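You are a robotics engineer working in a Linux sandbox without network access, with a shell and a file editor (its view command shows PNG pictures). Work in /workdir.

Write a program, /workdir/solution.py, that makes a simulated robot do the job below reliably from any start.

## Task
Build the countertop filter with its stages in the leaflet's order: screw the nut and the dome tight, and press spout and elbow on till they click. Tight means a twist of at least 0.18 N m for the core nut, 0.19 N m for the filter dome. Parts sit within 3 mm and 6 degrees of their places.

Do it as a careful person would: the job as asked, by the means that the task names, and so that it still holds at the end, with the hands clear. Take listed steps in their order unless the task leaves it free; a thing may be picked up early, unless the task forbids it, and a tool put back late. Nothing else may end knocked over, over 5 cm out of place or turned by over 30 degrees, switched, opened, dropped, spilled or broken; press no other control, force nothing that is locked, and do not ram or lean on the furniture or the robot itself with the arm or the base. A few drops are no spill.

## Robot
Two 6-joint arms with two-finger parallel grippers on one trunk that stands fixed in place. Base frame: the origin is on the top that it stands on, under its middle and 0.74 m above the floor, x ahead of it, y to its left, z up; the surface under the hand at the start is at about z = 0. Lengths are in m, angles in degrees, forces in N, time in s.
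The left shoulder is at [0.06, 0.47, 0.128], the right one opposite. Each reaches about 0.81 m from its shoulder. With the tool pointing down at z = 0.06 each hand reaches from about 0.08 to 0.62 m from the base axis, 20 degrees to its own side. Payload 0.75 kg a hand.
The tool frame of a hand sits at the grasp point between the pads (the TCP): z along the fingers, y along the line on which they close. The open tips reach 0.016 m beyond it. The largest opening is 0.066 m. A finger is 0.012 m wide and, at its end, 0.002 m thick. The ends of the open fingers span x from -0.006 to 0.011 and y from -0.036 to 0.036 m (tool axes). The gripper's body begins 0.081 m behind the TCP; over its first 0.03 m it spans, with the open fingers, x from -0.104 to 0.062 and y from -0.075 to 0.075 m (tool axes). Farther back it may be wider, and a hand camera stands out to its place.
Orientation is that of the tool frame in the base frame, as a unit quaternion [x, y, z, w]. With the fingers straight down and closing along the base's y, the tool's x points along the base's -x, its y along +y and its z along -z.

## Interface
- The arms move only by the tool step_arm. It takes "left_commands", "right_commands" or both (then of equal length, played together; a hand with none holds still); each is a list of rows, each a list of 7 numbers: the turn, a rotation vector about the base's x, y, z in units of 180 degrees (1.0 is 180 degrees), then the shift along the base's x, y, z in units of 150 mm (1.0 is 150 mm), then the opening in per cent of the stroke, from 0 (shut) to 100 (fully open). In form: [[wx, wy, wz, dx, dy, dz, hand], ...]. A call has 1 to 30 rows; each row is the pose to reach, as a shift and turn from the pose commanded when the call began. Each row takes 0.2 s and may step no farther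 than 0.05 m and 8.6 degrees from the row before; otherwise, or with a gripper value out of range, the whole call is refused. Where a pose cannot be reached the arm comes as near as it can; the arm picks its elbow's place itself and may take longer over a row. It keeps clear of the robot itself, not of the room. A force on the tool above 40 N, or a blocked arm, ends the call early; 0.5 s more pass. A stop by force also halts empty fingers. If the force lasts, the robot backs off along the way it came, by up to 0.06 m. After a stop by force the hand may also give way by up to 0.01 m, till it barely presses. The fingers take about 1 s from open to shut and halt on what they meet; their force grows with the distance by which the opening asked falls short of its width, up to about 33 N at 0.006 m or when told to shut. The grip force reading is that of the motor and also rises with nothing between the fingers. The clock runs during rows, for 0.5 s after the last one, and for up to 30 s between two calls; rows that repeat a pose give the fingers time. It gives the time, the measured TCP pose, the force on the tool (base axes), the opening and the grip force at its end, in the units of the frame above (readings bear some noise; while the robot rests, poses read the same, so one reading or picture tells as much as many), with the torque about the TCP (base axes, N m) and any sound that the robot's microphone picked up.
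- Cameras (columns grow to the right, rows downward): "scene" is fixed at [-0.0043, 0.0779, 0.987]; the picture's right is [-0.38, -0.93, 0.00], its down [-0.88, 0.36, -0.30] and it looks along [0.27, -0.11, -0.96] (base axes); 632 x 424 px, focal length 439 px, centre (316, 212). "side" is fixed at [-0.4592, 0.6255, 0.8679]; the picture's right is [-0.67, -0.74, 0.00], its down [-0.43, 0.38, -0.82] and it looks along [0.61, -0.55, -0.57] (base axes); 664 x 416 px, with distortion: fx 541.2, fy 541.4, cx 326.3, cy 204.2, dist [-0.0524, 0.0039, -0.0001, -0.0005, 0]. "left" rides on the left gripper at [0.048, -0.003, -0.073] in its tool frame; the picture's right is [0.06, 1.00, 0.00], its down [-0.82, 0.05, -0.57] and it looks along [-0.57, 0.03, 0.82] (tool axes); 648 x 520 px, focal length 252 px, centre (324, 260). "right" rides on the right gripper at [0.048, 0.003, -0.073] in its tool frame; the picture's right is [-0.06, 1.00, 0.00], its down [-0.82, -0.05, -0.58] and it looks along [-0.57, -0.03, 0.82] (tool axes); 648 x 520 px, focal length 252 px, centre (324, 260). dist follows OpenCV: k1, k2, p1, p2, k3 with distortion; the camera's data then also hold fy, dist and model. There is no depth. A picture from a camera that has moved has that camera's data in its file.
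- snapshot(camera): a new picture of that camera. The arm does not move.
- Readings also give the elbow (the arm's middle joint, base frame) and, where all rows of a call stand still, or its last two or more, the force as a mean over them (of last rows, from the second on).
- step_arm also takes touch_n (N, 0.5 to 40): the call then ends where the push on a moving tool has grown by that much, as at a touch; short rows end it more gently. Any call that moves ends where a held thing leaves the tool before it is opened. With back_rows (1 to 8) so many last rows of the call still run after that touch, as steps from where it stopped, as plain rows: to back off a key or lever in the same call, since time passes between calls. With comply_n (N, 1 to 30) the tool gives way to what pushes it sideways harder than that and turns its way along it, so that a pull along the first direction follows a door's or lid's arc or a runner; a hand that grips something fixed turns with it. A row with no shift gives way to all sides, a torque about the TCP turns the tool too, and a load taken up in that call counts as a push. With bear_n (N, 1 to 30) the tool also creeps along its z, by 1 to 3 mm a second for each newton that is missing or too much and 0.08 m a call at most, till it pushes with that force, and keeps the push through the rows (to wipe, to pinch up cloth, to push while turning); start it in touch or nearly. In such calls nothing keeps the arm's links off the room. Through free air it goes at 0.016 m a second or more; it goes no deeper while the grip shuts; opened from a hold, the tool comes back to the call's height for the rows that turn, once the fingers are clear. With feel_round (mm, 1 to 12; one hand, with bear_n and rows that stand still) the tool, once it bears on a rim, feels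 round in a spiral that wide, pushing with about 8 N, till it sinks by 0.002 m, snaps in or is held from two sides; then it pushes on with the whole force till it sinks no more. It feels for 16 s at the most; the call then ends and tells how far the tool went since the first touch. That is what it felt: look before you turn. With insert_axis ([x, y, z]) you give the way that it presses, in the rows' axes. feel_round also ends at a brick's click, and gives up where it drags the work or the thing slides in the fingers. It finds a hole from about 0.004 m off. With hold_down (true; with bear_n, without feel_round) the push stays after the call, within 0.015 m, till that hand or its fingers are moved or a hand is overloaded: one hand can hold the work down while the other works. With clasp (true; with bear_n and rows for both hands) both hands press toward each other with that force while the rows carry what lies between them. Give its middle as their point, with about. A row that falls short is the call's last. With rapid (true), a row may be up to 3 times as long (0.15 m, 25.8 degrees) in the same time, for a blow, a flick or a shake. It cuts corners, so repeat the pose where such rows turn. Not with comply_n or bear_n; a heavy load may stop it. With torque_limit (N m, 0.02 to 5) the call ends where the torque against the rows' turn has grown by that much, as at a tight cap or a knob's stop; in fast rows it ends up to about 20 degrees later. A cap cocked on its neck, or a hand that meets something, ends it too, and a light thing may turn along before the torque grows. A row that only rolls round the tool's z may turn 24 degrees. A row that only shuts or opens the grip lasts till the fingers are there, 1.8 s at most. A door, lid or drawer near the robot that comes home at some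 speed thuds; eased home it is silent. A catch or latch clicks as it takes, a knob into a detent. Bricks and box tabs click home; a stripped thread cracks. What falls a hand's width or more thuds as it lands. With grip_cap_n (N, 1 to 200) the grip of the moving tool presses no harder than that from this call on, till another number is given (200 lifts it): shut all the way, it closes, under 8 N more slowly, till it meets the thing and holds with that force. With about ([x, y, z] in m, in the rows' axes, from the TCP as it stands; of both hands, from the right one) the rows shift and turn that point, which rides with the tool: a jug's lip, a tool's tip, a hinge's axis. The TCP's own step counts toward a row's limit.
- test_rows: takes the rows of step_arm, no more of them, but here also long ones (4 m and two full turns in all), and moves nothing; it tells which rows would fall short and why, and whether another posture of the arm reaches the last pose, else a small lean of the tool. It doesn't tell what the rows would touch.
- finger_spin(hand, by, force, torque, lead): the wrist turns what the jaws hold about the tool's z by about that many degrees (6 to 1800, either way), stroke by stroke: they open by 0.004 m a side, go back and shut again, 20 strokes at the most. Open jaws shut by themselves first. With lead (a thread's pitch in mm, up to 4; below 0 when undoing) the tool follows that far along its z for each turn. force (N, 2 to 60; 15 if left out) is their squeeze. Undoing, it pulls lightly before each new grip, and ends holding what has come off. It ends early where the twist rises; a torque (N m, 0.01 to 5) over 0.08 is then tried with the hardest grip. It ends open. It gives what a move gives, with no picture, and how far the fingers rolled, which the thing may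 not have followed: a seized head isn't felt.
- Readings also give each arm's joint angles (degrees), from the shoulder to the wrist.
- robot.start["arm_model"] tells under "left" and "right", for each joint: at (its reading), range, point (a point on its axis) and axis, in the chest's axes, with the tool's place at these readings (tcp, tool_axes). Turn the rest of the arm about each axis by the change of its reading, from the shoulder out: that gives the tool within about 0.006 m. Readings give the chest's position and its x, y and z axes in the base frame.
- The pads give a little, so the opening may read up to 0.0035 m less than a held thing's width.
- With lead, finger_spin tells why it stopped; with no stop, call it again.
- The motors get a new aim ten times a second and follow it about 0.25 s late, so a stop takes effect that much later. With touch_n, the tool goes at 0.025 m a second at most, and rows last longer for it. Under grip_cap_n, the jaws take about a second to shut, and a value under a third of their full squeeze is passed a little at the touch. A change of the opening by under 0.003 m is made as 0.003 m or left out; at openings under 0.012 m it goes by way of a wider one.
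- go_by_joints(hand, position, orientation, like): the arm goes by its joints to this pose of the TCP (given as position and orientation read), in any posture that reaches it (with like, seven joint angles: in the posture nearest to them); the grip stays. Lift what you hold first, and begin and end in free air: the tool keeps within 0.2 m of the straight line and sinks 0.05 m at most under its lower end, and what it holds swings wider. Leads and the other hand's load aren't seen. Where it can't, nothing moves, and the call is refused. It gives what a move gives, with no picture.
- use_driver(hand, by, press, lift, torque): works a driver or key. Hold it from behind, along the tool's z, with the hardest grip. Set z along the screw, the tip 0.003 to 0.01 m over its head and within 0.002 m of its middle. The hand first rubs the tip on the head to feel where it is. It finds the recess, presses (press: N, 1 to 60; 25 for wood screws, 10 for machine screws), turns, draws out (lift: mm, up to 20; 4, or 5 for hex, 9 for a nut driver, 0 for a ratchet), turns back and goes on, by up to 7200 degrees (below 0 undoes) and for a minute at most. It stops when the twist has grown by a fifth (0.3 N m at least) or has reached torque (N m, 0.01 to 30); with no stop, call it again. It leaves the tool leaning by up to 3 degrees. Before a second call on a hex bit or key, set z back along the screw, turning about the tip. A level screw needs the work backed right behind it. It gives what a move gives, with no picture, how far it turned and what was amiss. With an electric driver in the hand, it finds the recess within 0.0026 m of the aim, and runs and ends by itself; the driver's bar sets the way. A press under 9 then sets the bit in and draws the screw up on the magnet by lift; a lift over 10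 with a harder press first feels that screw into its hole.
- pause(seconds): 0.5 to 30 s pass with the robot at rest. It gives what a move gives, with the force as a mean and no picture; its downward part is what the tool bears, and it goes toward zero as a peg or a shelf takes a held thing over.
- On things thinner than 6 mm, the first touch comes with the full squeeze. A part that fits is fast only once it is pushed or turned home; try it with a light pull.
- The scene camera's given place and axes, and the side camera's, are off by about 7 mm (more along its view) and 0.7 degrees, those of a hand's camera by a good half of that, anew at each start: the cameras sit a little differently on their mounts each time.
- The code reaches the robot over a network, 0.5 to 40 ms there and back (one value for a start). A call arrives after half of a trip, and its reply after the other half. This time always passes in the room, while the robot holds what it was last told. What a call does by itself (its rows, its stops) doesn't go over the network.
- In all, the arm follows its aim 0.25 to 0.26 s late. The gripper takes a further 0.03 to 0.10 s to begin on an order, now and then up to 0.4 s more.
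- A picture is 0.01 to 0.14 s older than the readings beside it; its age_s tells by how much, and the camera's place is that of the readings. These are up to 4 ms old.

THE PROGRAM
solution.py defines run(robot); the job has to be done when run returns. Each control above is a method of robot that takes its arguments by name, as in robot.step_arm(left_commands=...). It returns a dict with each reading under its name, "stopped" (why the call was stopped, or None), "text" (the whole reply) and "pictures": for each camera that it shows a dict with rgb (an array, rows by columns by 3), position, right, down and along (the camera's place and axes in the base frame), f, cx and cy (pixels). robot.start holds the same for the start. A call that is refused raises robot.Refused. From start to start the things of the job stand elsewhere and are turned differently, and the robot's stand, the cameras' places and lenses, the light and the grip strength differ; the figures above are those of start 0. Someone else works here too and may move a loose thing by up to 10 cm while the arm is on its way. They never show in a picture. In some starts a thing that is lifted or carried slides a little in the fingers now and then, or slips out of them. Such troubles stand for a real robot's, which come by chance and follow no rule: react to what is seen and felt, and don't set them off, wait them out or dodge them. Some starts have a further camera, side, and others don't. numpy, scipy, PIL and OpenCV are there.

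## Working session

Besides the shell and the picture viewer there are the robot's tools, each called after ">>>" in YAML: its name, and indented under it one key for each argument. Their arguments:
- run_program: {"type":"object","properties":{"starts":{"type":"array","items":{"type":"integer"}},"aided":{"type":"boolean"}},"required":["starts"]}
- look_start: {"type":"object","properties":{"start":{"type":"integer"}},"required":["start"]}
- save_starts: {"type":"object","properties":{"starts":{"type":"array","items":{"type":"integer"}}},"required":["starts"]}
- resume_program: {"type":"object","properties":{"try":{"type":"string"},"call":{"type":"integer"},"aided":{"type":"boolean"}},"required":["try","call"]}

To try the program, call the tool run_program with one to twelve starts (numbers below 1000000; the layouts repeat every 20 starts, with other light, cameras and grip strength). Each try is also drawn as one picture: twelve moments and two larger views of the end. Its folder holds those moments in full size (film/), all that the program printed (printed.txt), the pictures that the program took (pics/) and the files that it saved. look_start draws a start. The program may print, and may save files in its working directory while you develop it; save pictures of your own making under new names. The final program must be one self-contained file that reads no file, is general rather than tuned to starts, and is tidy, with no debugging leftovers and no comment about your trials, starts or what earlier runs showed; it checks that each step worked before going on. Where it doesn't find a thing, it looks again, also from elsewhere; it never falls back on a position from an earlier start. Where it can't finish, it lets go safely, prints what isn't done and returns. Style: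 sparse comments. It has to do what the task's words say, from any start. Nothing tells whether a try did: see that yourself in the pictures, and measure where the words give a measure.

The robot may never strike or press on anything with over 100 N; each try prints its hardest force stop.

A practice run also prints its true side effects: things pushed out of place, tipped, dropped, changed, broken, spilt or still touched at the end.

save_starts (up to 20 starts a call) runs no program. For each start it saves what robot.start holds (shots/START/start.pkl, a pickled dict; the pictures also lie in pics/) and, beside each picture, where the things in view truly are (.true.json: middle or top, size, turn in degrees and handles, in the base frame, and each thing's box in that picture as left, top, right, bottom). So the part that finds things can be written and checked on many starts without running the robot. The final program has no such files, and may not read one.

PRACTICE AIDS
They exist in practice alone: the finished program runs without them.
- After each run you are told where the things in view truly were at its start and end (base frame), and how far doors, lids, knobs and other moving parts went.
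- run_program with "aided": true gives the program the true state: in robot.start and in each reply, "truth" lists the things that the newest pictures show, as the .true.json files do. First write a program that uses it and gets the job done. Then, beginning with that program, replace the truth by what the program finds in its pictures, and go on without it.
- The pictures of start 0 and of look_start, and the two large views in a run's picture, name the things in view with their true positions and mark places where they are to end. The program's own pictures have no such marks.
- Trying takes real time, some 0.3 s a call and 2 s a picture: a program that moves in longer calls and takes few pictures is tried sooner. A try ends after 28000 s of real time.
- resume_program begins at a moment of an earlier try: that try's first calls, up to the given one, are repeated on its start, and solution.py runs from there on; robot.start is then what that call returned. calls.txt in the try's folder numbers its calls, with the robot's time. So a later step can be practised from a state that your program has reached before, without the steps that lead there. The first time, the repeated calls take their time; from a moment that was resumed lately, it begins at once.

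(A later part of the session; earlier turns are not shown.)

View /workdir/v/a.png

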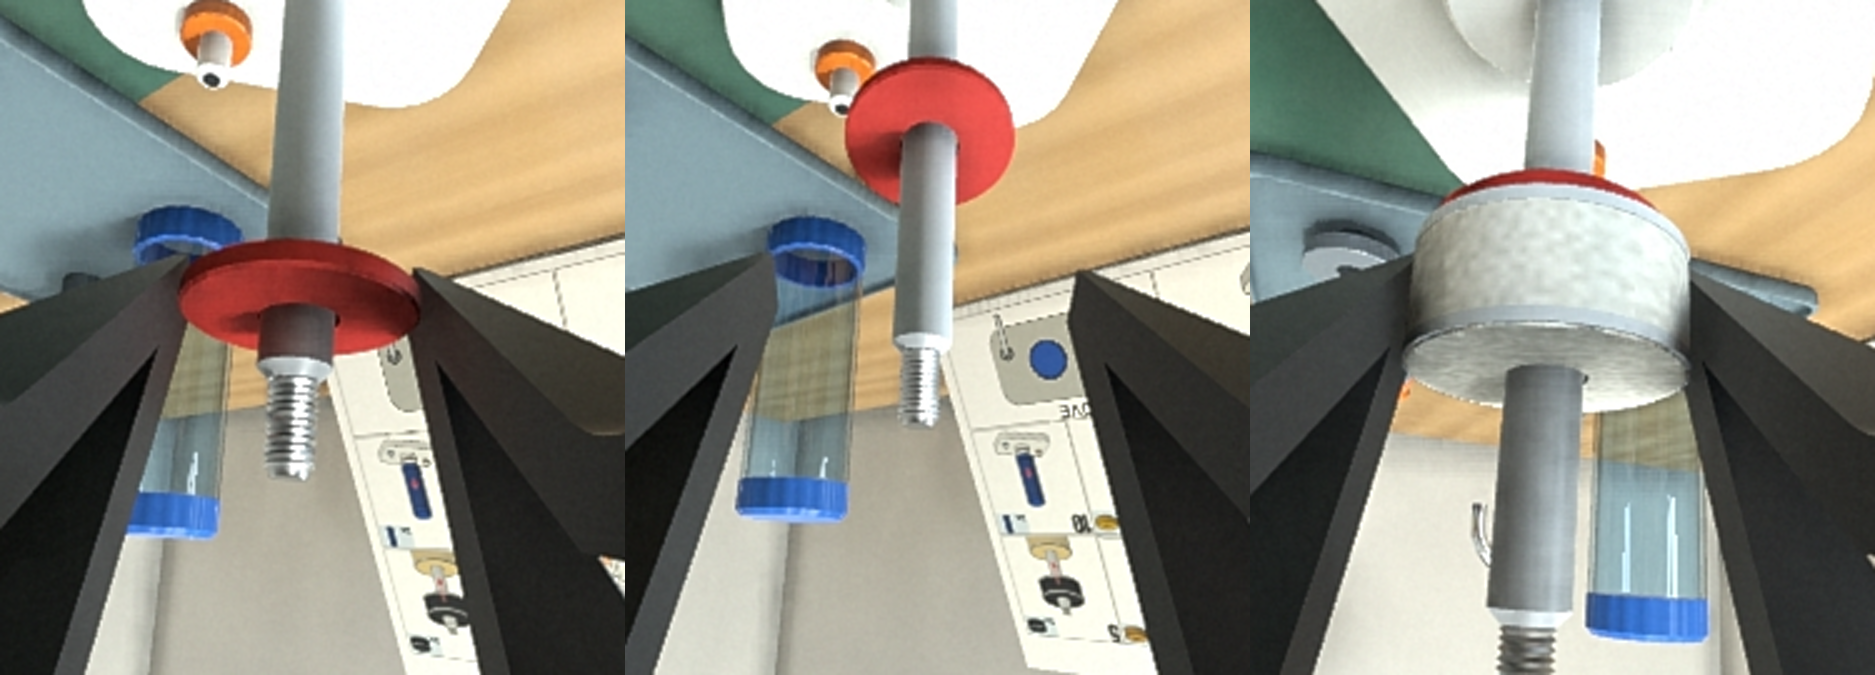

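```bash
cd /workdir; ls; wc -l src/*; cat src/1_geometry.py src/2_shapes.py
```

```text
exp
pics
runs
shots
solution.py
src
start0
tools
v
   57 src/0_dev.txt
   93 src/1_geometry.py
  176 src/2_shapes.py
  204 src/3_vision.py
  257 src/4_arm.py
   62 src/5_parts.py
  120 src/6_job.py
  103 src/7_sight.py
  164 src/8_work.py
 1236 total
"""Builds the countertop filter: seal, five stages, plate, nut, dome, spout and inlet elbow.

Poses are 4 x 4 matrices in the base frame. Lengths are in m, angles in degrees.
"""
import itertools

import cv2
import numpy as np
from scipy.optimize import least_squares
from scipy.spatial.transform import Rotation

X, Y, Z = np.eye(3)
ORIGIN = np.zeros(3)


class Trouble(Exception):
    """A step did not work out."""


def unit(v):
    return v / (np.linalg.norm(v, axis=-1, keepdims=True) + 1e-12)


def frame(position=ORIGIN, axes=np.eye(3)):
    position, axes = np.asarray(position, float), np.asarray(axes, float)
    pose = np.zeros(np.broadcast_shapes(position.shape[:-1], axes.shape[:-2]) + (4, 4))
    pose[..., :3, :3], pose[..., :3, 3], pose[..., 3, 3] = axes, position, 1
    return pose


def rotation(vector):
    vector = np.asarray(vector, float)
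    matrices = Rotation.from_rotvec(vector.reshape(-1, 3)).as_matrix()
    return matrices.reshape(vector.shape[:-1] + (3, 3))


def turned(axis, degrees):
    return frame(ORIGIN, rotation(np.radians(degrees)[..., None] * axis))


def inverse(pose):
    return np.linalg.inv(pose)


def rotate(pose, vectors):
    return vectors @ np.swapaxes(pose[..., :3, :3], -1, -2)


def transform(pose, points):
    return rotate(pose, points) + (pose[..., None, :3, 3] if np.ndim(points) > 1 else pose[..., :3, 3])


def nudge(pose, change):
    """Turns a pose about its own origin by change[:3] (radians) and shifts it by change[3:]."""
    change = np.asarray(change, float)
    return frame(pose[..., :3, 3] + change[..., 3:], rotation(change[..., :3]) @ pose[..., :3, :3])


def gap(a, b):
    """The change that nudges pose a onto pose b."""
    turn = b[..., :3, :3] @ np.swapaxes(a[..., :3, :3], -1, -2)
    vector = Rotation.from_matrix(turn.reshape(-1, 3, 3)).as_rotvec().reshape(turn.shape[:-1])
    return np.concatenate([vector, b[..., :3, 3] - a[..., :3, 3]], -1)


def raised(pose, height):
    return frame(height * Z) @ pose


def heading(vector):
    return np.degrees(np.arctan2(vector[..., 1], vector[..., 0]))


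def angle(a, b):
    return np.degrees(np.arccos(np.clip((unit(a) * unit(b)).sum(-1), -1, 1)))


def wrap(degrees):
    return (degrees + 180) % 360 - 180


def upright(position, yaw=0.0):
    return frame(position) @ turned(Z, yaw)


def pointing(position, yaw, lean):
    """A tool pose with the fingers down, leant so that they point along yaw with the camera low."""
    return upright(position, yaw) @ turned(Y, 180.0 - np.asarray(lean))


def spread(turn, shift):
    """Standard deviations of a pose, from degrees and millimetres (one number or three)."""
    return np.r_[np.radians(turn) * np.ones(3), np.asarray(shift) / 1000 * np.ones(3)]


# Colours as log(R/G), log(B/G), log(G), each with its tolerance.
COLOURS = {
    'red': ((0.87, -0.03, 4.5), (0.22, 0.1, 0.6)),
    'white': ((-0.02, -0.01, 5.5), (0.07, 0.08, 0.35)),
    'gold': ((0.15, -0.56, 5.2), (0.09, 0.16, 0.5)),
    'black': ((-0.06, 0.04, 4.25), (0.08, 0.09, 0.4)),
    'pink': ((0.33, -0.03, 4.95), (0.1, 0.08, 0.5)),
    'green': ((-0.35, -0.24, 5.2), (0.11, 0.1, 0.45)),
    'grey': ((-0.08, 0.05, 4.9), (0.07, 0.08, 0.4)),
    'slate': ((-0.17, 0.05, 4.25), (0.1, 0.08, 0.45)),
    'yellow': ((0.14, -1.1, 5.1), (0.12, 0.3, 0.6)),
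    'blue': ((-0.55, 0.6, 4.4), (0.28, 0.25, 0.8)),
    'orange': ((0.7, -0.75, 4.6), (0.22, 0.25, 0.6)),
}


def spokes(axis, count):
    first = unit(np.cross(axis, Y if abs(axis[1]) < 0.9 else X))
    a = np.linspace(0, 2 * np.pi, count, endpoint=False)[:, None]
    return np.cos(a) * first + np.sin(a) * np.cross(axis, first)


class Shape:
    """What a thing looks like: edges, coloured spots, and cylinders that hide what is behind.

    An edge sample shows while both of its normals face the camera. With a radius, it stands for
    the outline of a round bar along its tangent.
    """

    def __init__(self):
        self.edges = np.zeros((0, 13))
        self.spots = {}
        self.solids = []

    def edge(self, points, tangents, radius=0.0, normal=ORIGIN, other=ORIGIN):
        columns = np.broadcast_arrays(points, tangents, normal, other)
        self.edges = np.r_[self.edges, np.c_[np.hstack(columns), np.full(len(points), radius)]]

    def rim(self, centre, radius, count, face=1, wall=0):
        """A level circle, seen from above (or below) and, with wall, only its near or far half."""
        out = spokes(Z, count)
        self.edge(centre + radius * out, np.cross(Z, out), 0.0, face * Z, wall * out)
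        return self

    def bar(self, points, radius):
        tangents = unit(np.gradient(points, axis=0))
        self.edge(points, tangents, radius)
        self.edge(points, -tangents, radius)
        return self

    def paint(self, colour, points, normals):
        spots = np.hstack(np.broadcast_arrays(points, normals))
        self.spots[colour] = np.r_[self.spots.get(colour, np.zeros((0, 6))), spots]

    def lathe(self, profile, count):
        """The outline of a body that is round about z, from its profile: (radius, height) going up."""
        profile = np.array([(0, profile[0][1]), *profile, (0, profile[-1][1])])
        normals, out = unit(np.diff(profile, axis=0))[:, ::-1] * [1, -1], spokes(Z, count)
        faces = [radial * out + axial * Z for radial, axial in normals]
        for (radius, height), below, above in zip(profile[1:], faces, faces[1:]):
            for sign in (1, -1):
                self.edge(radius * out + height * Z, np.cross(Z, out), 0.0, sign * below, -sign * above)
        radius, widest = profile[:, 0].max(), profile[profile[:, 0] == profile[:, 0].max(), 1]
        a, b = widest.min() * Z, widest.max() * Z
        if (along := round(count * (b - a)[2] / radius / 6)) > 1:
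            self.bar(np.linspace(a, b, along + 2)[1:-1], radius)
        return self

    def fill(self, colour, low, high, radius):
        """Makes a cylinder about z solid and paints it."""
        self.paint(colour, high * Z + 0.65 * radius * spokes(Z, 10), Z)
        self.paint(colour, low * Z + 0.65 * radius * spokes(Z, 10), -Z)
        if high - low > 0.4 * radius:
            self.paint(colour, (low + high) / 2 * Z + radius * spokes(Z, 8), spokes(Z, 8))
        self.solids.append((low * Z, high * Z, radius))
        return self

    def add(self, other, pose):
        e = other.edges
        turned_columns = [rotate(pose, e[:, k:k + 3]) for k in (3, 6, 9)]
        self.edges = np.r_[self.edges, np.hstack([transform(pose, e[:, :3]), *turned_columns, e[:, 12:]])]
        for colour, spots in other.spots.items():
            self.paint(colour, transform(pose, spots[:, :3]), rotate(pose, spots[:, 3:]))
        self.solids += [(*transform(pose, np.array([a, b])), r) for a, b, r in other.solids]
        return self


def washer_shape(colour, radius, height):
    chamfer, hole = 0.0005, 0.0064
    inner = radius - chamfer
    shape = Shape().lathe([(inner, 0), (radius, chamfer), (radius, height - chamfer), (inner, height)], 48)
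    shape.rim(height * Z, inner, 24, wall=1).rim(height * Z, hole, 24).rim(ORIGIN, hole, 12, -1)
    return shape.fill(colour, 0, height, inner)


def stage_shape(colour):
    shape = Shape().rim(0.02 * Z, 0.022, 48).rim(0.02 * Z, 0.0065, 24).rim(ORIGIN, 0.022, 42, wall=1)
    shape.rim(ORIGIN, 0.022, 42, -1).bar(np.linspace(0.004 * Z, 0.016 * Z, 5), 0.0215)
    return shape.fill(colour, 0, 0.02, 0.022)


def nut_shape():
    shape = Shape().rim(0.014 * Z, 0.01385, 48).rim(0.014 * Z, 0.0041, 24).rim(0.0042 * Z, 0.01385, 36, wall=1)
    return shape.fill('yellow', 0, 0.014, 0.0135)


SLAB_TOP, BOSS_TOP, STUD_TOP, COLLAR_TOP, NIPPLE_TOP = 0.024, 0.038, 0.164, 0.0294, 0.0433
OUTLET, INLET = np.array([0.062, -0.02, 0]), np.array([-0.062, 0.02, 0])


def base_shape():
    shape, fillet, corner = Shape(), 0.0026, 0.0257
    centres = np.array([[1, 1, 0], [-1, 1, 0], [-1, -1, 0], [1, -1, 0]]) * [0.085 - corner, 0.06 - corner, 0]
    for k, centre in enumerate(centres):
        side = np.linspace(centre, centres[(k + 1) % 4], 14 if k % 2 else 24)
        a = np.radians(90 * k + np.r_[np.linspace(10, 80, 6), np.full(len(side), 90)])
        out = np.c_[np.cos(a), np.sin(a), 0 * a]
        points = np.r_[np.tile(centre, (6, 1)), side] + (corner - fillet) * out
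        shape.edge(points + (SLAB_TOP - fillet) * Z, np.cross(Z, out), fillet, Z, -out)
        shape.edge(points + (0.0022 + fillet) * Z, np.cross(Z, out), fillet, Z, out)
        shape.paint('white', np.array([centre, centre * [0.4, 1.3, 1]]) + SLAB_TOP * Z, Z)
    shape.rim(0.0366 * Z, 0.025, 30)
    shape.rim(SLAB_TOP * Z, 0.025, 30, wall=1)
    shape.bar(np.linspace(0.06 * Z, 0.144 * Z, 16), 0.0058)
    shape.bar(np.linspace(0.151 * Z, 0.161 * Z, 6), 0.0037)
    shape.rim(STUD_TOP * Z, 0.0032, 14, wall=-1)
    shape.solids += [(SLAB_TOP * Z, 0.0366 * Z, 0.025), (BOSS_TOP * Z, 0.147 * Z, 0.0058)]
    for port, colour in ((OUTLET, 'blue'), (INLET, 'orange')):
        shape.rim(port + COLLAR_TOP * Z, 0.0104, 20, wall=-1)
        shape.rim(port + SLAB_TOP * Z, 0.0104, 20, wall=1)
        shape.rim(port + NIPPLE_TOP * Z, 0.0026, 10)
        shape.paint(colour, port + COLLAR_TOP * Z + 0.0075 * spokes(Z, 6), Z)
    return shape


def dome_shape():
    shape = Shape().lathe([(0.029, 0), (0.029, 0.0175)], 42).rim(0.0175 * Z, 0.0253, 36)
    shape.paint('blue', 0.009 * Z + 0.029 * spokes(Z, 16), spokes(Z, 16))
    shape.lathe([(0.0289, 0.1448), (0.0289, 0.1592), (0.0254, 0.163)], 42).fill('blue', 0.1448, 0.163, 0.0254)
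    return shape.bar(np.linspace(0.03 * Z, 0.135 * Z, 12), 0.0289)


def tube_shape():
    """The spout above its sleeve. The hook reaches along -y."""
    a = np.radians(np.linspace(0, 180, 24))[:, None]
    hook = 0.1106 * Z + 0.0282 * (np.sin(a) * Z + (np.cos(a) - 1) * Y)
    tail = np.linspace(hook[-1], hook[-1] * Y + 0.097 * Z, 4)[1:]
    line = np.r_[np.linspace(0.038 * Z, 0.1106 * Z, 18, endpoint=False), hook, tail]
    shape, joints = Shape().bar(line, 0.0047), line[[0, 19, 23, 27, 31, 35, 39, -1]]
    shape.solids = [(a, b, 0.0047) for a, b in zip(joints, joints[1:])]
    return shape


def sleeve_shape():
    shape = Shape().lathe([(0.0077, 0), (0.01, 0.0023), (0.01, 0.032), (0.008, 0.034)], 30)
    return shape.rim(0.034 * Z, 0.008, 16, wall=1)


def socket_shape():
    """The tray's socket with the foot of the spout in it."""
    shape = Shape().lathe([(0.014, 0), (0.014, 0.0275)], 36).bar(np.linspace(0.038 * Z, 0.06 * Z, 6), 0.0047)
    shape.solids = [(ORIGIN, 0.0275 * Z, 0.014)]
    shape.paint('slate', 0.013 * Z + 0.014 * spokes(Z, 12), spokes(Z, 12))
    return shape.rim(0.034 * Z, 0.008, 16, wall=1).rim(0.032 * Z, 0.01, 16, wall=1)


def elbow_shape():
    """The branch points along -x."""
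    shape = sleeve_shape().fill('orange', 0, 0.034, 0.009)
    branch = Shape().rim(0.0255 * Z, 0.0096, 24).rim(0.0255 * Z, 0.0096, 24, -1, 1)
    branch.rim(0.0282 * Z, 0.0077, 24).rim(0.0282 * Z, 0.005, 14).bar(np.linspace(0.011 * Z, 0.023 * Z, 7), 0.0096)
    branch.paint('orange', 0.017 * Z + 0.0096 * spokes(Z, 12), spokes(Z, 12))
    branch.solids += [(ORIGIN, 0.0255 * Z, 0.0096), (ORIGIN, 0.0282 * Z, 0.0077)]
    return shape.add(branch, frame(0.0232 * Z) @ turned(Y, -90))
```

```bash
cd /workdir; cat src/3_vision.py src/4_arm.py
```

```text
class View:
    """One picture, with the pose of its camera (x right, y down, z along)."""

    def __init__(self, picture):
        axes = np.c_[picture['right'], picture['down'], picture['along']]
        self.place = frame(picture['position'], Rotation.from_matrix(axes).as_matrix())
        self.focal, self.centre = picture['f'], np.array([picture['cx'], picture['cy']]) - 0.5
        self.image = cv2.GaussianBlur(picture['rgb'].astype(np.float32), (0, 0), 0.7)
        self.free = np.zeros(self.image.shape[:2], bool)
        self.free[4:-4, 4:-4] = True
        self.cache = {}

    def pixels(self, points):
        """Projects points that are given in the camera's own frame."""
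        return points[..., :2] / np.maximum(points[..., 2:], 1e-3) * self.focal + self.centre

    def project(self, points):
        return self.pixels(transform(inverse(self.place), points))

    def index(self, pixels):
        rows, columns = self.free.shape
        return (np.clip(pixels[..., 1] + 0.5, 0, rows - 1).astype(int),
                np.clip(pixels[..., 0] + 0.5, 0, columns - 1).astype(int))

    def cover(self, points, margin=3):
        """Leaves out the part of the picture that lies behind the hull of these points."""
        mask = np.zeros(self.free.shape, np.uint8)
        hull = cv2.convexHull(np.clip(self.project(points), -5000, 5000).astype(np.int32))
        cv2.fillConvexPoly(mask, hull, 1)
        self.free &= cv2.dilate(mask, np.ones((2 * margin + 1,) * 2, np.uint8)) == 0

    def edge_field(self, blur):
        """Edge strength (0 to 1) times the unit number at twice the angle of the edge's normal."""
        if blur not in self.cache:
            smooth = cv2.GaussianBlur(self.image, (0, 0), blur)
            slope = cv2.Sobel(smooth, cv2.CV_32F, 1, 0) + 1j * cv2.Sobel(smooth, cv2.CV_32F, 0, 1)
            field = (slope ** 2).sum(2) * (blur * 0.31 / (smooth.mean(2) + 25)) ** 2
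            self.cache[blur] = (field / (np.abs(field) + 0.02)).astype(np.complex64)
        return self.cache[blur]

    def likeness(self, colour):
        if colour not in self.cache:
            red, green, blue = np.moveaxis(np.log(cv2.GaussianBlur(self.image, (0, 0), 1.0) + 10), 2, 0)
            mean, tolerance = np.float32(COLOURS[colour])
            off = (np.dstack([red - green, blue - green, green]) - mean) / tolerance
            self.cache[colour] = 1 / (1 + (off ** 2).sum(2) / 6) ** 3
        return self.cache[colour]


def outline(edges, local):
    """Edge points, normals of their planes of sight and visibility, in the camera's frame."""
    points = transform(local, edges[:, :3])
    across = unit(np.cross(points, rotate(local, edges[:, 3:6])))
    sight = unit(points)
    facing = points[..., 2] > 0.015
    for normal in (edges[:, 6:9], edges[:, 9:12]):
        facing &= (rotate(local, normal) * sight).sum(-1) < 0.96 - np.linalg.norm(normal, axis=1)
    sine = np.minimum(edges[:, 12:] / np.linalg.norm(points, axis=-1, keepdims=True), 0.9)
    return points + edges[:, 12:] * (across * np.sqrt(1 - sine ** 2) - sight * sine), across, facing


def hidden(points, eye, solids):
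    steps = np.r_[0.002:0.02:0.002, 0.02:0.16:0.004][:, None, None]
    samples = points + steps * unit(eye - points)
    behind = np.zeros(len(points), bool)
    for a, b, radius in solids:
        axis = unit(b - a)
        along = (samples - a) @ axis
        aside = np.linalg.norm(samples - a - along[..., None] * axis, axis=-1)
        behind |= ((along > 3e-4) & (along < np.linalg.norm(b - a) - 3e-4) & (aside < radius - 6e-4)).any(0)
    return behind


def colour_match(view, shape, poses):
    local = (inverse(view.place) @ poses).astype(np.float32)
    total = np.ones(len(poses))
    for colour, spots in shape.spots.items():
        points = transform(local, spots[:, :3])
        at = view.index(view.pixels(points))
        seen = ((rotate(local, spots[:, 3:]) * unit(points)).sum(-1) < -0.15) & view.free[at]
        total *= ((view.likeness(colour)[at] * seen).sum(1) + 0.25) / (seen.sum(1) + 1)
    return total ** (1 / max(len(shape.spots), 1))


def edge_match(view, edges, poses, blur):
    scores = []
    for chunk in np.array_split(poses, 1 + len(poses) * len(edges) // 200000):
        points, across, facing = outline(edges.astype(np.float32), (inverse(view.place) @ chunk).astype(np.float32))
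        at = view.index(view.pixels(points))
        normal = unit(across[..., :2])
        agree = (view.edge_field(blur)[at] * (normal[..., 0] - 1j * normal[..., 1]) ** 2).real
        seen = facing & view.free[at]
        scores.append((agree * seen).sum(1) / np.maximum(seen.sum(1), 0.5 * facing.sum(1) + 1))
    return np.maximum(np.concatenate(scores), 0)


def match(views, shape, poses, size, samples=100):
    """How well each of the poses fits the pictures, overlooking errors of about this size."""
    total = np.zeros(len(poses))
    for view in views:
        shown = outline(shape.edges, inverse(view.place) @ poses[::1 + len(poses) // 12])[2].any(0)
        edges = np.random.default_rng(0).permutation(shape.edges[shown])[:samples]
        distance = np.linalg.norm(poses[:, :3, 3].mean(0) - view.place[:3, 3])
        blur = float(np.clip(np.round(size * view.focal / distance), 1, 5))
        colour = colour_match(view, shape, poses)
        likely = colour > 0.35 * colour.max()
        total[likely] += edge_match(view, edges, poses[likely], blur) * colour[likely]
    return total / len(views)


def search(views, shape, guess, sigma, count=1500):
    """The best pose about a guess, by random sampling in rounds that narrow down."""
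    random = np.random.default_rng(0)
    changes = np.zeros((1, 6))
    for scale, size in ((1, 0.002), (0.4, 0.0013), (0.15, 0.0007)):
        trials = changes[random.integers(len(changes), size=count)] + scale * random.normal(size=(count, 6))
        trials = np.r_[changes, trials]
        scores = match(views, shape, nudge(guess, trials * sigma), size) * np.exp(-0.01 * (trials ** 2).sum(1))
        changes = trials[np.argsort(-scores)[:8]]
    return nudge(guess, changes[0] * sigma)


def nearest_edges(view, pixels, normals, width):
    """Offsets along the normals to the most likely edges, and those edges' contrast."""
    steps = np.arange(-width - 1.5, width + 1.6, 0.5)
    profile = 0
    for aside in (-1, 0, 1):
        grid = pixels[:, None] + steps[:, None] * normals[:, None] + aside * normals[:, None, ::-1] * [1, -1]
        profile += cv2.remap(view.image, grid.astype(np.float32), None, cv2.INTER_CUBIC,
                             borderMode=cv2.BORDER_REPLICATE) / 3
    slope = np.linalg.norm(profile[:, 2:] - profile[:, :-2], axis=2) / (profile.mean((1, 2))[:, None] + 25)
    before, here, after, steps = slope[:, :-2], slope[:, 1:-1], slope[:, 2:], steps[2:-2]
    merit = ((here >= before) & (here > after)) * np.sqrt(here) * np.exp(-0.5 * (steps / width) ** 2)
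    best = np.arange(len(pixels)), merit.argmax(1)
    bend = np.minimum(before[best] - 2 * here[best] + after[best], -1e-9)
    offsets = steps[best[1]] + np.clip(0.25 * (before[best] - after[best]) / bend, -0.5, 0.5)
    return offsets, here[best] * (merit[best] > 0)


class Fit:
    """A pose drawn onto the edges in the pictures; quality is the share of edges that were found."""

    def __init__(self, views, shape, start, sigma, prior=None, widths=(5, 3, 2, 2)):
        prior = start if prior is None else prior
        self.pose, self.quality, self.count, self.information = start, 0.0, 0, np.diag(sigma ** -2.0)
        for width in widths:
            rows = [row for view in views if (row := self.measure(view, shape, width))]
            if not rows:
                return
            slopes, offsets, weights = map(np.concatenate, zip(*rows))
            slopes, change = slopes * sigma, np.zeros(6)
            for k in range(6):
                scale = max(0.4, 0.5 * width * 0.7 ** k)
                robust = weights / (1 + ((offsets - slopes @ change) / scale) ** 2) ** 2 / 0.36
                normal = slopes.T @ (slopes * robust[:, None]) + np.eye(6)
                change = np.linalg.solve(normal, slopes.T @ (robust * offsets) + gap(self.pose, prior) / sigma)
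            self.pose = nudge(self.pose, change * sigma)
        self.count = len(offsets)
        self.quality = np.mean((np.abs(offsets - slopes @ change) < 1.0) & (weights > 0.08))
        self.information = normal / np.outer(sigma, sigma)
        self.colour = max(colour_match(view, shape, self.pose[None])[0] for view in views)

    def measure(self, view, shape, width):
        local = inverse(view.place) @ self.pose
        points, across, seen = outline(shape.edges, local)
        pixels = view.pixels(points)
        seen &= view.free[view.index(pixels)]
        seen[seen] = ~hidden(transform(inverse(local), points[seen]), inverse(local)[:3, 3], shape.solids)
        if not seen.any():
            return None
        points, across = points[seen], across[seen]
        offsets, contrast = nearest_edges(view, pixels[seen], unit(across[:, :2]), width)
        gain = view.focal / points[:, 2] / np.linalg.norm(across[:, :2], axis=1)
        pull = rotate(view.place, across * gain[:, None])
        arms = transform(view.place, points) - self.pose[:3, 3]
        self.marks = getattr(self, 'marks', {}); self.marks[id(view)] = pixels[seen], offsets, contrast  #D
        return np.c_[np.cross(arms, pull), pull], offsets, np.clip(contrast / 0.12, 0, 1) ** 2


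def refine(views, shape, guess, sigma):
    return Fit(views, shape, search(views, shape, guess, sigma), sigma, guess)


def scan(view, shape, low, high, height, yaws, step, keep=4):
    """The best upright poses, well apart, of a thing that stands in this rectangle."""
    xs, ys = np.meshgrid(np.arange(low[0], high[0], step), np.arange(low[1], high[1], step))
    places = np.c_[xs.ravel(), ys.ravel(), np.full(xs.size, height)]
    middle = shape.edges[:, :3].mean(0)[2] * Z
    places = places[view.free[view.index(view.project(places + middle))]]
    if not len(places):
        return []
    poses = np.concatenate([upright(places, yaw) for yaw in yaws])
    if shape.spots:
        colour = np.concatenate([colour_match(view, shape, c) for c in np.array_split(poses, 1 + len(poses) // 20000)])
        poses = poses[np.argsort(-colour)[:20000]]
    scores = match([view], shape, poses, step / 2, 110)
    found = []
    while len(found) < keep and scores.max() > 0:
        best = poses[scores.argmax()]
        found.append((scores.max(), best))
        scores[np.linalg.norm(poses[:, :3, 3] - best[:3, 3], axis=1) < 0.02] = 0
    return found


FULL_OPENING = 0.066

# Corners of a finger as its camera sees them: both sides of the tip, the inner and the outer root.
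FINGER = np.array([[0.0087, 0.0004, 0.017], [-0.0011, 0.0, 0.0157], [-0.0229, 0.006, -0.0438], [0.0162, 0.0186, -0.0219]])


def finger_corners(opening):
    return [(FINGER + opening / 2 * Y) * [1, side, 1] for side in (1, -1)]


def fingers_shape(opening):
    shape = Shape()
    for a, b, c, d in finger_corners(opening):
        for start, end, count, low, high in ((a, b, 6, 0.2, 0.8), (b, c, 20, 0.05, 0.95), (d, a, 16, 0.25, 0.95)):
            shape.edge(start + np.linspace(low, high, count)[:, None] * (end - start), unit(end - start))
    return shape


def block(low, high, step=0.012):
    axes = [np.linspace(a, b, int((b - a) / step) + 2) for a, b in zip(low, high)]
    points = np.stack(np.meshgrid(*axes), -1).reshape(-1, 3)
    return points[((points == low) | (points == high)).any(1)]


HAND_BODY = np.concatenate([
    block((-0.025, -0.075, -0.095), (0.025, 0.075, -0.07)),
    block((-0.035, -0.04, -0.24), (0.035, 0.04, -0.095), 0.02),
    block((-0.11, -0.027, -0.145), (-0.035, 0.027, -0.096)),
    block((0.04, -0.02, -0.105), (0.068, 0.02, -0.066))])


def hand_points(opening):
    """Points on the hand's surface in the tool frame, for keeping clear of things."""
    tip = np.array([[-0.003, 0, 0.016], [0.008, 0, 0.016], [-0.003, 0.002, 0.016], [0.008, 0.002, 0.016]])
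    root = np.array([[-0.025, 0.004, -0.045], [0.025, 0.004, -0.045], [-0.022, 0.022, -0.045], [0.022, 0.022, -0.045]])
    finger = np.concatenate([*np.linspace(tip, root, 7), root - 0.015 * Z]) + opening / 2 * Y
    return np.r_[HAND_BODY, finger, finger * [1, -1, 1]]


class Arm:
    """One arm. Its poses are true ones: the readings, corrected by what its camera has shown."""

    JOINTS = [0, 1, 3, 4, 5, 6]
    SLACK = np.array([0.3, 0.65, 0.3, 0.1, 0.05, 0.15])
    STIFFNESS = np.array([4, 4, 4.5, 1.7, 1.7, 1.0])

    def __init__(self, robot, side):
        self.robot, self.side = robot, side
        start = robot.start
        model, chest = start['arm_model'][side], np.array(start['chest position'])
        self.at, self.limits, self.points, axes = (
            np.array(model[key])[self.JOINTS] for key in ('at', 'range', 'point', 'axis'))
        self.points, self.axes = self.points + chest, unit(axes)
        self.shoulder = self.points[1]
        self.home = frame(model['tcp'] + chest, Rotation.from_matrix(np.transpose(model['tool_axes'])).as_matrix())
        self.zero, self.offset, self.origin = np.zeros(6), np.zeros(3), np.zeros(3)
        self.calibrated = False
        self.lead, self.strain, self.push, self.clicked = np.zeros(6), np.zeros(6), 0.0, False
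        self.opening = FULL_OPENING
        self.read(start)
        hand = np.sign(self.shoulder[1])
        self.given_mount = self.mount = (upright([0.0478, -0.0029 * hand, -0.0727], 176.6 * hand)
                                         @ turned(Y, 35.1) @ turned(Z, -90))

    def chain(self, joints):
        """The tool's pose as it would be read, and a point and the direction of each joint's axis."""
        turns = rotation(self.axes * np.radians(joints - self.at)[..., None])
        links = frame(self.points - (turns @ self.points[..., None])[..., 0], turns)
        frames = np.stack(list(itertools.accumulate(np.moveaxis(links, -3, 0), np.matmul)), -3)
        points = transform(frames, self.points[:, None])[..., 0, :]
        return frames[..., -1, :, :] @ self.home, points, rotate(frames, self.axes[:, None])[..., 0, :]

    def unchain(self, pose, joints):
        joints = joints + np.zeros(pose.shape[:-2] + (6,))
        for _ in range(20):
            reached, points, axes = self.chain(joints)
            error = gap(reached, pose)
            if np.abs(error).max() < 1e-5:
                break
            slopes = np.concatenate([axes, np.cross(axes, reached[..., None, :3, 3] - points)], -1)
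            step = np.linalg.solve(slopes @ np.swapaxes(slopes, -1, -2) + 1e-6 * np.eye(6), slopes @ error[..., None])
            step = np.degrees(step[..., 0])
            joints = joints + step / np.maximum(1, np.abs(step).max(-1, keepdims=True) / 25)
        return joints, np.abs(error).max(-1) < 1e-4

    def tool_at(self, joints):
        return frame(self.origin) @ self.chain(joints + self.zero)[0] @ frame(self.offset)

    @property
    def tool(self):
        return self.tool_at(self.joints)

    def solve(self, tool, seed=None):
        """Joint angles for tool poses, and the degrees left to the nearest limit (below 0: out of reach)."""
        if seed is None:
            swing = heading(tool[..., :3, 3] - 0.2 * tool[..., :3, 2] - self.shoulder)
            swing = swing - heading(self.points[4] - self.shoulder)
            roll = heading(tool[..., :3, 1]) - heading(self.home[:3, 1]) - swing
            seed = np.zeros(swing.shape + (6,)) + [0, 10, 80, 0, 70, 0]
            for joint, turn in ((0, swing), (5, roll)):
                seed[..., joint] = wrap(self.at[joint] + turn * np.sign(self.axes[joint, 2]))
        joints, found = self.unchain(frame(-self.origin) @ tool @ frame(-self.offset), seed + self.zero)
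        joints = wrap(joints - self.zero)
        room = np.minimum(joints - self.limits[:, 0], self.limits[:, 1] - joints).min(-1)
        return joints, np.where(found, np.minimum(room, joints[..., 4] - 8), -1)

    def read(self, reply):
        side = self.side
        self.reply = reply
        self.reading = frame(reply[side + '_position'], Rotation.from_quat(reply[side + '_orientation']).as_matrix())
        self.joints = self.unchain(self.reading, np.array(reply[side + '_joint angles'])[self.JOINTS])[0]
        self.force, self.width = np.array(reply[side + '_force']), reply[side + '_opening']
        self.clicked |= 'click' in reply['text']
        return reply

    def call(self, rows, **options):
        rows = [[*change[:3] / np.pi, *change[3:] / 0.15, 100 * self.opening / FULL_OPENING] for change in rows]
        return self.read(self.robot.step_arm(**{self.side + '_commands': np.array(rows).tolist()}, **options))

    def give(self, joints):
        """Degrees that the joints give for each newton with which the tool pushes down."""
        pose, points, axes = self.chain(joints)
        return -np.cross(axes, pose[..., None, :3, 3] - points)[..., 2] / self.STIFFNESS

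    def follow(self, path, push=None, rest=1, **options):
        """Moves through these joint angles, leading each joint by its friction. Returns why it stopped, if so.

        With push, the joints are also led by what they give under that force, and how far they
        are held back tells the force with which the tool then pushes down.
        """
        for part in np.array_split(path, 1 + (len(path) - 1) // 29):
            before, held, lead, commands = self.joints, self.joints, self.lead, []
            for joints, share in zip(part, np.linspace(0, 1, len(part) + 1)[1:]):
                way = np.sign(joints - held) * (np.abs(joints - held) > np.where((joints - held) * lead > 0, 0.02, 0.1))
                lead = np.where(way != 0, way * np.maximum(way * lead, self.SLACK), lead)
                held = np.where(way != 0, joints, held)
                commands.append(held + lead + (1 - share) * self.strain + share * (push or 0) * self.give(held))
            origin = self.chain(before + self.lead + self.strain)[0]
            reply = self.call(gap(origin, self.chain(np.array(commands + commands[-1:] * rest))[0]), **options)
            if stopped := reply['stopped'] or next((key for key in reply if 'out of reach' in key), None):
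                self.lead, self.strain, self.push = np.zeros(6), np.zeros(6), 0.0
                return stopped
            self.lead, give = np.clip(lead, -self.SLACK, self.SLACK), self.give(self.joints)
            self.strain = commands[-1] - self.lead - self.joints
            self.push = (self.strain * self.STIFFNESS) @ give / ((give * self.STIFFNESS) @ give)
            self.felt = self.push  #D
            if push is None or self.push < 2.5:
                stuck = np.abs(self.joints - before) < 0.08
                self.lead = self.lead + stuck * np.clip(self.strain, -self.SLACK, self.SLACK)
                self.strain, self.push = np.zeros(6), 0.0
        return None

    def straight(self, tool, step=0.02, **options):
        change = gap(self.tool, tool)
        count = 2 + int(max(np.linalg.norm(change[3:]) / step, np.linalg.norm(change[:3]) / 0.08,
                            abs(self.push - (options.get('push') or 0)) / 4))
        path, room = self.solve(nudge(self.tool, np.linspace(0, change, count + 1)[1:]), self.joints)
        if room.min() < 0:
            raise Trouble(f'the {self.side} arm cannot reach that far')
        return self.follow(path, **options)

    def swing_path(self, start, goal):
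        probes = self.tool_at(np.linspace(start, goal, 9))
        change = np.linalg.norm(gap(probes[:-1], probes[1:]).reshape(-1, 2, 3), axis=2).max(0) * 8
        return np.linspace(start, goal, 2 + int(max(change[0] / 0.115, change[1] / 0.032)))[1:]

    def settle(self, tool, aside=0.0008, height=0.003, turn=0.6):
        """Corrects what is out of tolerance and leaves the rest, as each reversal of a joint stirs up new errors."""
        for tries in range(6):
            error = gap(self.tool, tool)
            wrong = [np.degrees(np.linalg.norm(error[:3])) > turn, np.linalg.norm(error[3:5]) > aside, abs(error[5]) > height]
            if not any(wrong):
                break
            self.move(nudge(self.tool, error * np.repeat(wrong, (3, 2, 1))), 0.012, rest=0)
        log('   settle', tries, 1000 * gap(self.tool, tool)[3:], np.degrees(gap(self.tool, tool)[:3]))  #D

    def move(self, tool, step=0.02, **options):
        if stopped := self.straight(tool, step, **options):
            raise Trouble(f'the {self.side} arm was stopped: {stopped}')

    def lower(self, tool, most, step=0.008, near=0.003):
        """Lowers the tool straight down to a pose, or till it is held up near it, and returns the height left.

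        Where it is held up sooner, it pushes harder step by step, with up to so many newtons.
        """
        before, stride, stalls = np.inf, 0, 0
        for _ in range(60):
            left = self.tool[2, 3] - tool[2, 3]
            stalls = stalls + 1 if before - left < 0.4 * stride else 0
            log('   lower', 1000 * left, 'push %.1f' % getattr(self, 'felt', 0), 1000 * gap(self.tool, tool)[3:5], np.degrees(gap(self.tool, tool)[:3]), self.force, 1000 * self.width)  #D
            if left < 0.0008 or self.clicked or stalls and (left < near or self.push > most - 1.5):
                break
            give = self.give(self.joints)
            stride, push = min(step, left, max(34 - self.push, 2) * np.radians((give * self.STIFFNESS) @ give) / 2), self.push
            if stalls > (push == 0):
                stride, push = min(left, 0.0015), push + 4
            before = left
            if self.straight(raised(tool, left - stride), max(stride / 2.5, 0.002), push=min(push, most), rest=0):
                return self.tool[2, 3] - tool[2, 3]
        return left

    def ease(self):
        """Takes the push off what the tool bears on."""
        self.move(self.tool, push=0, rest=0)

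    def grip(self, opening, force=200):
        self.opening = opening
        self.call(np.zeros((1, 6)), grip_cap_n=force)

    def spin(self, **options):
        reply = self.read(self.robot.finger_spin(hand=self.side, **options))
        self.opening = self.width
        return reply

    def look(self):
        picture = self.robot.snapshot(camera=self.side)['pictures'][self.side]
        view = View(picture)
        self.joints = self.unchain(view.place @ inverse(self.given_mount), self.joints)[0]
        view.joints, view.place = self.joints, self.mount
        view.bare = view.free.copy()
        for corners in finger_corners(self.width):
            side = np.sign(corners[3, 1]) * Y
            view.cover(np.r_[corners, corners[2:] + 0.03 * side - 0.02 * Z, corners[2:] - 0.03 * Z])
        view.place = self.tool @ self.mount
        return view

    def find_mount(self):
        """Measures where the camera sits on the hand, from the open fingers."""
        view = self.look()
        view.place, view.free = np.eye(4), view.bare
        guess, shape = inverse(self.given_mount), fingers_shape(self.width)
        start = search([view], shape, guess, spread(0.3, (3, 4, 7)), 6000)
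        fit = Fit([view], shape, start, spread(0.3, 4), guess)
        note('mount', view, fit, 1000 * gap(self.given_mount, inverse(fit.pose))[3:])  #D
        if fit.quality > 0.8:
            self.mount = inverse(fit.pose)
        return fit.quality > 0.8

    def calibrate(self, sightings, place):
        """Finds the joints' zero errors from sightings of the filter base at this place; returns the base's pose."""
        joints = np.array([view.joints for view, _ in sightings])
        seen = np.array([inverse(view.place) @ fit.pose for view, fit in sightings])
        weights = np.array([np.linalg.inv(np.linalg.cholesky(
            4 * np.linalg.inv(fit.information) + np.diag(spread(0.12, 0.4) ** 2))) for _, fit in sightings])
        prior = np.array([0.5, 0.8, 0.8, 2, 2, 2.5, 0.0015, 0.0015, 0.0015, 0.02, 0.02])

        def misfit(x):
            self.zero, self.offset, self.origin = np.split(np.r_[x[:-1] * prior, 0], (6, 9))
            errors = gap(self.tool_at(joints) @ self.mount @ seen, upright(place, x[-1]))
            return np.r_[(weights @ errors[..., None]).ravel(), x[:-1]]

        x = least_squares(misfit, np.r_[0 * prior, heading(sightings[0][1].pose[:, 0])], loss='soft_l1').x
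        misfits = np.linalg.norm(misfit(x)[:-len(prior)].reshape(-1, 6), axis=1)
        log('calibrated', self.side, self.zero, 1000 * self.offset, 1000 * self.origin, x[-1], 'misfit', misfits)  #D
        return upright(place, x[-1]), misfits
```

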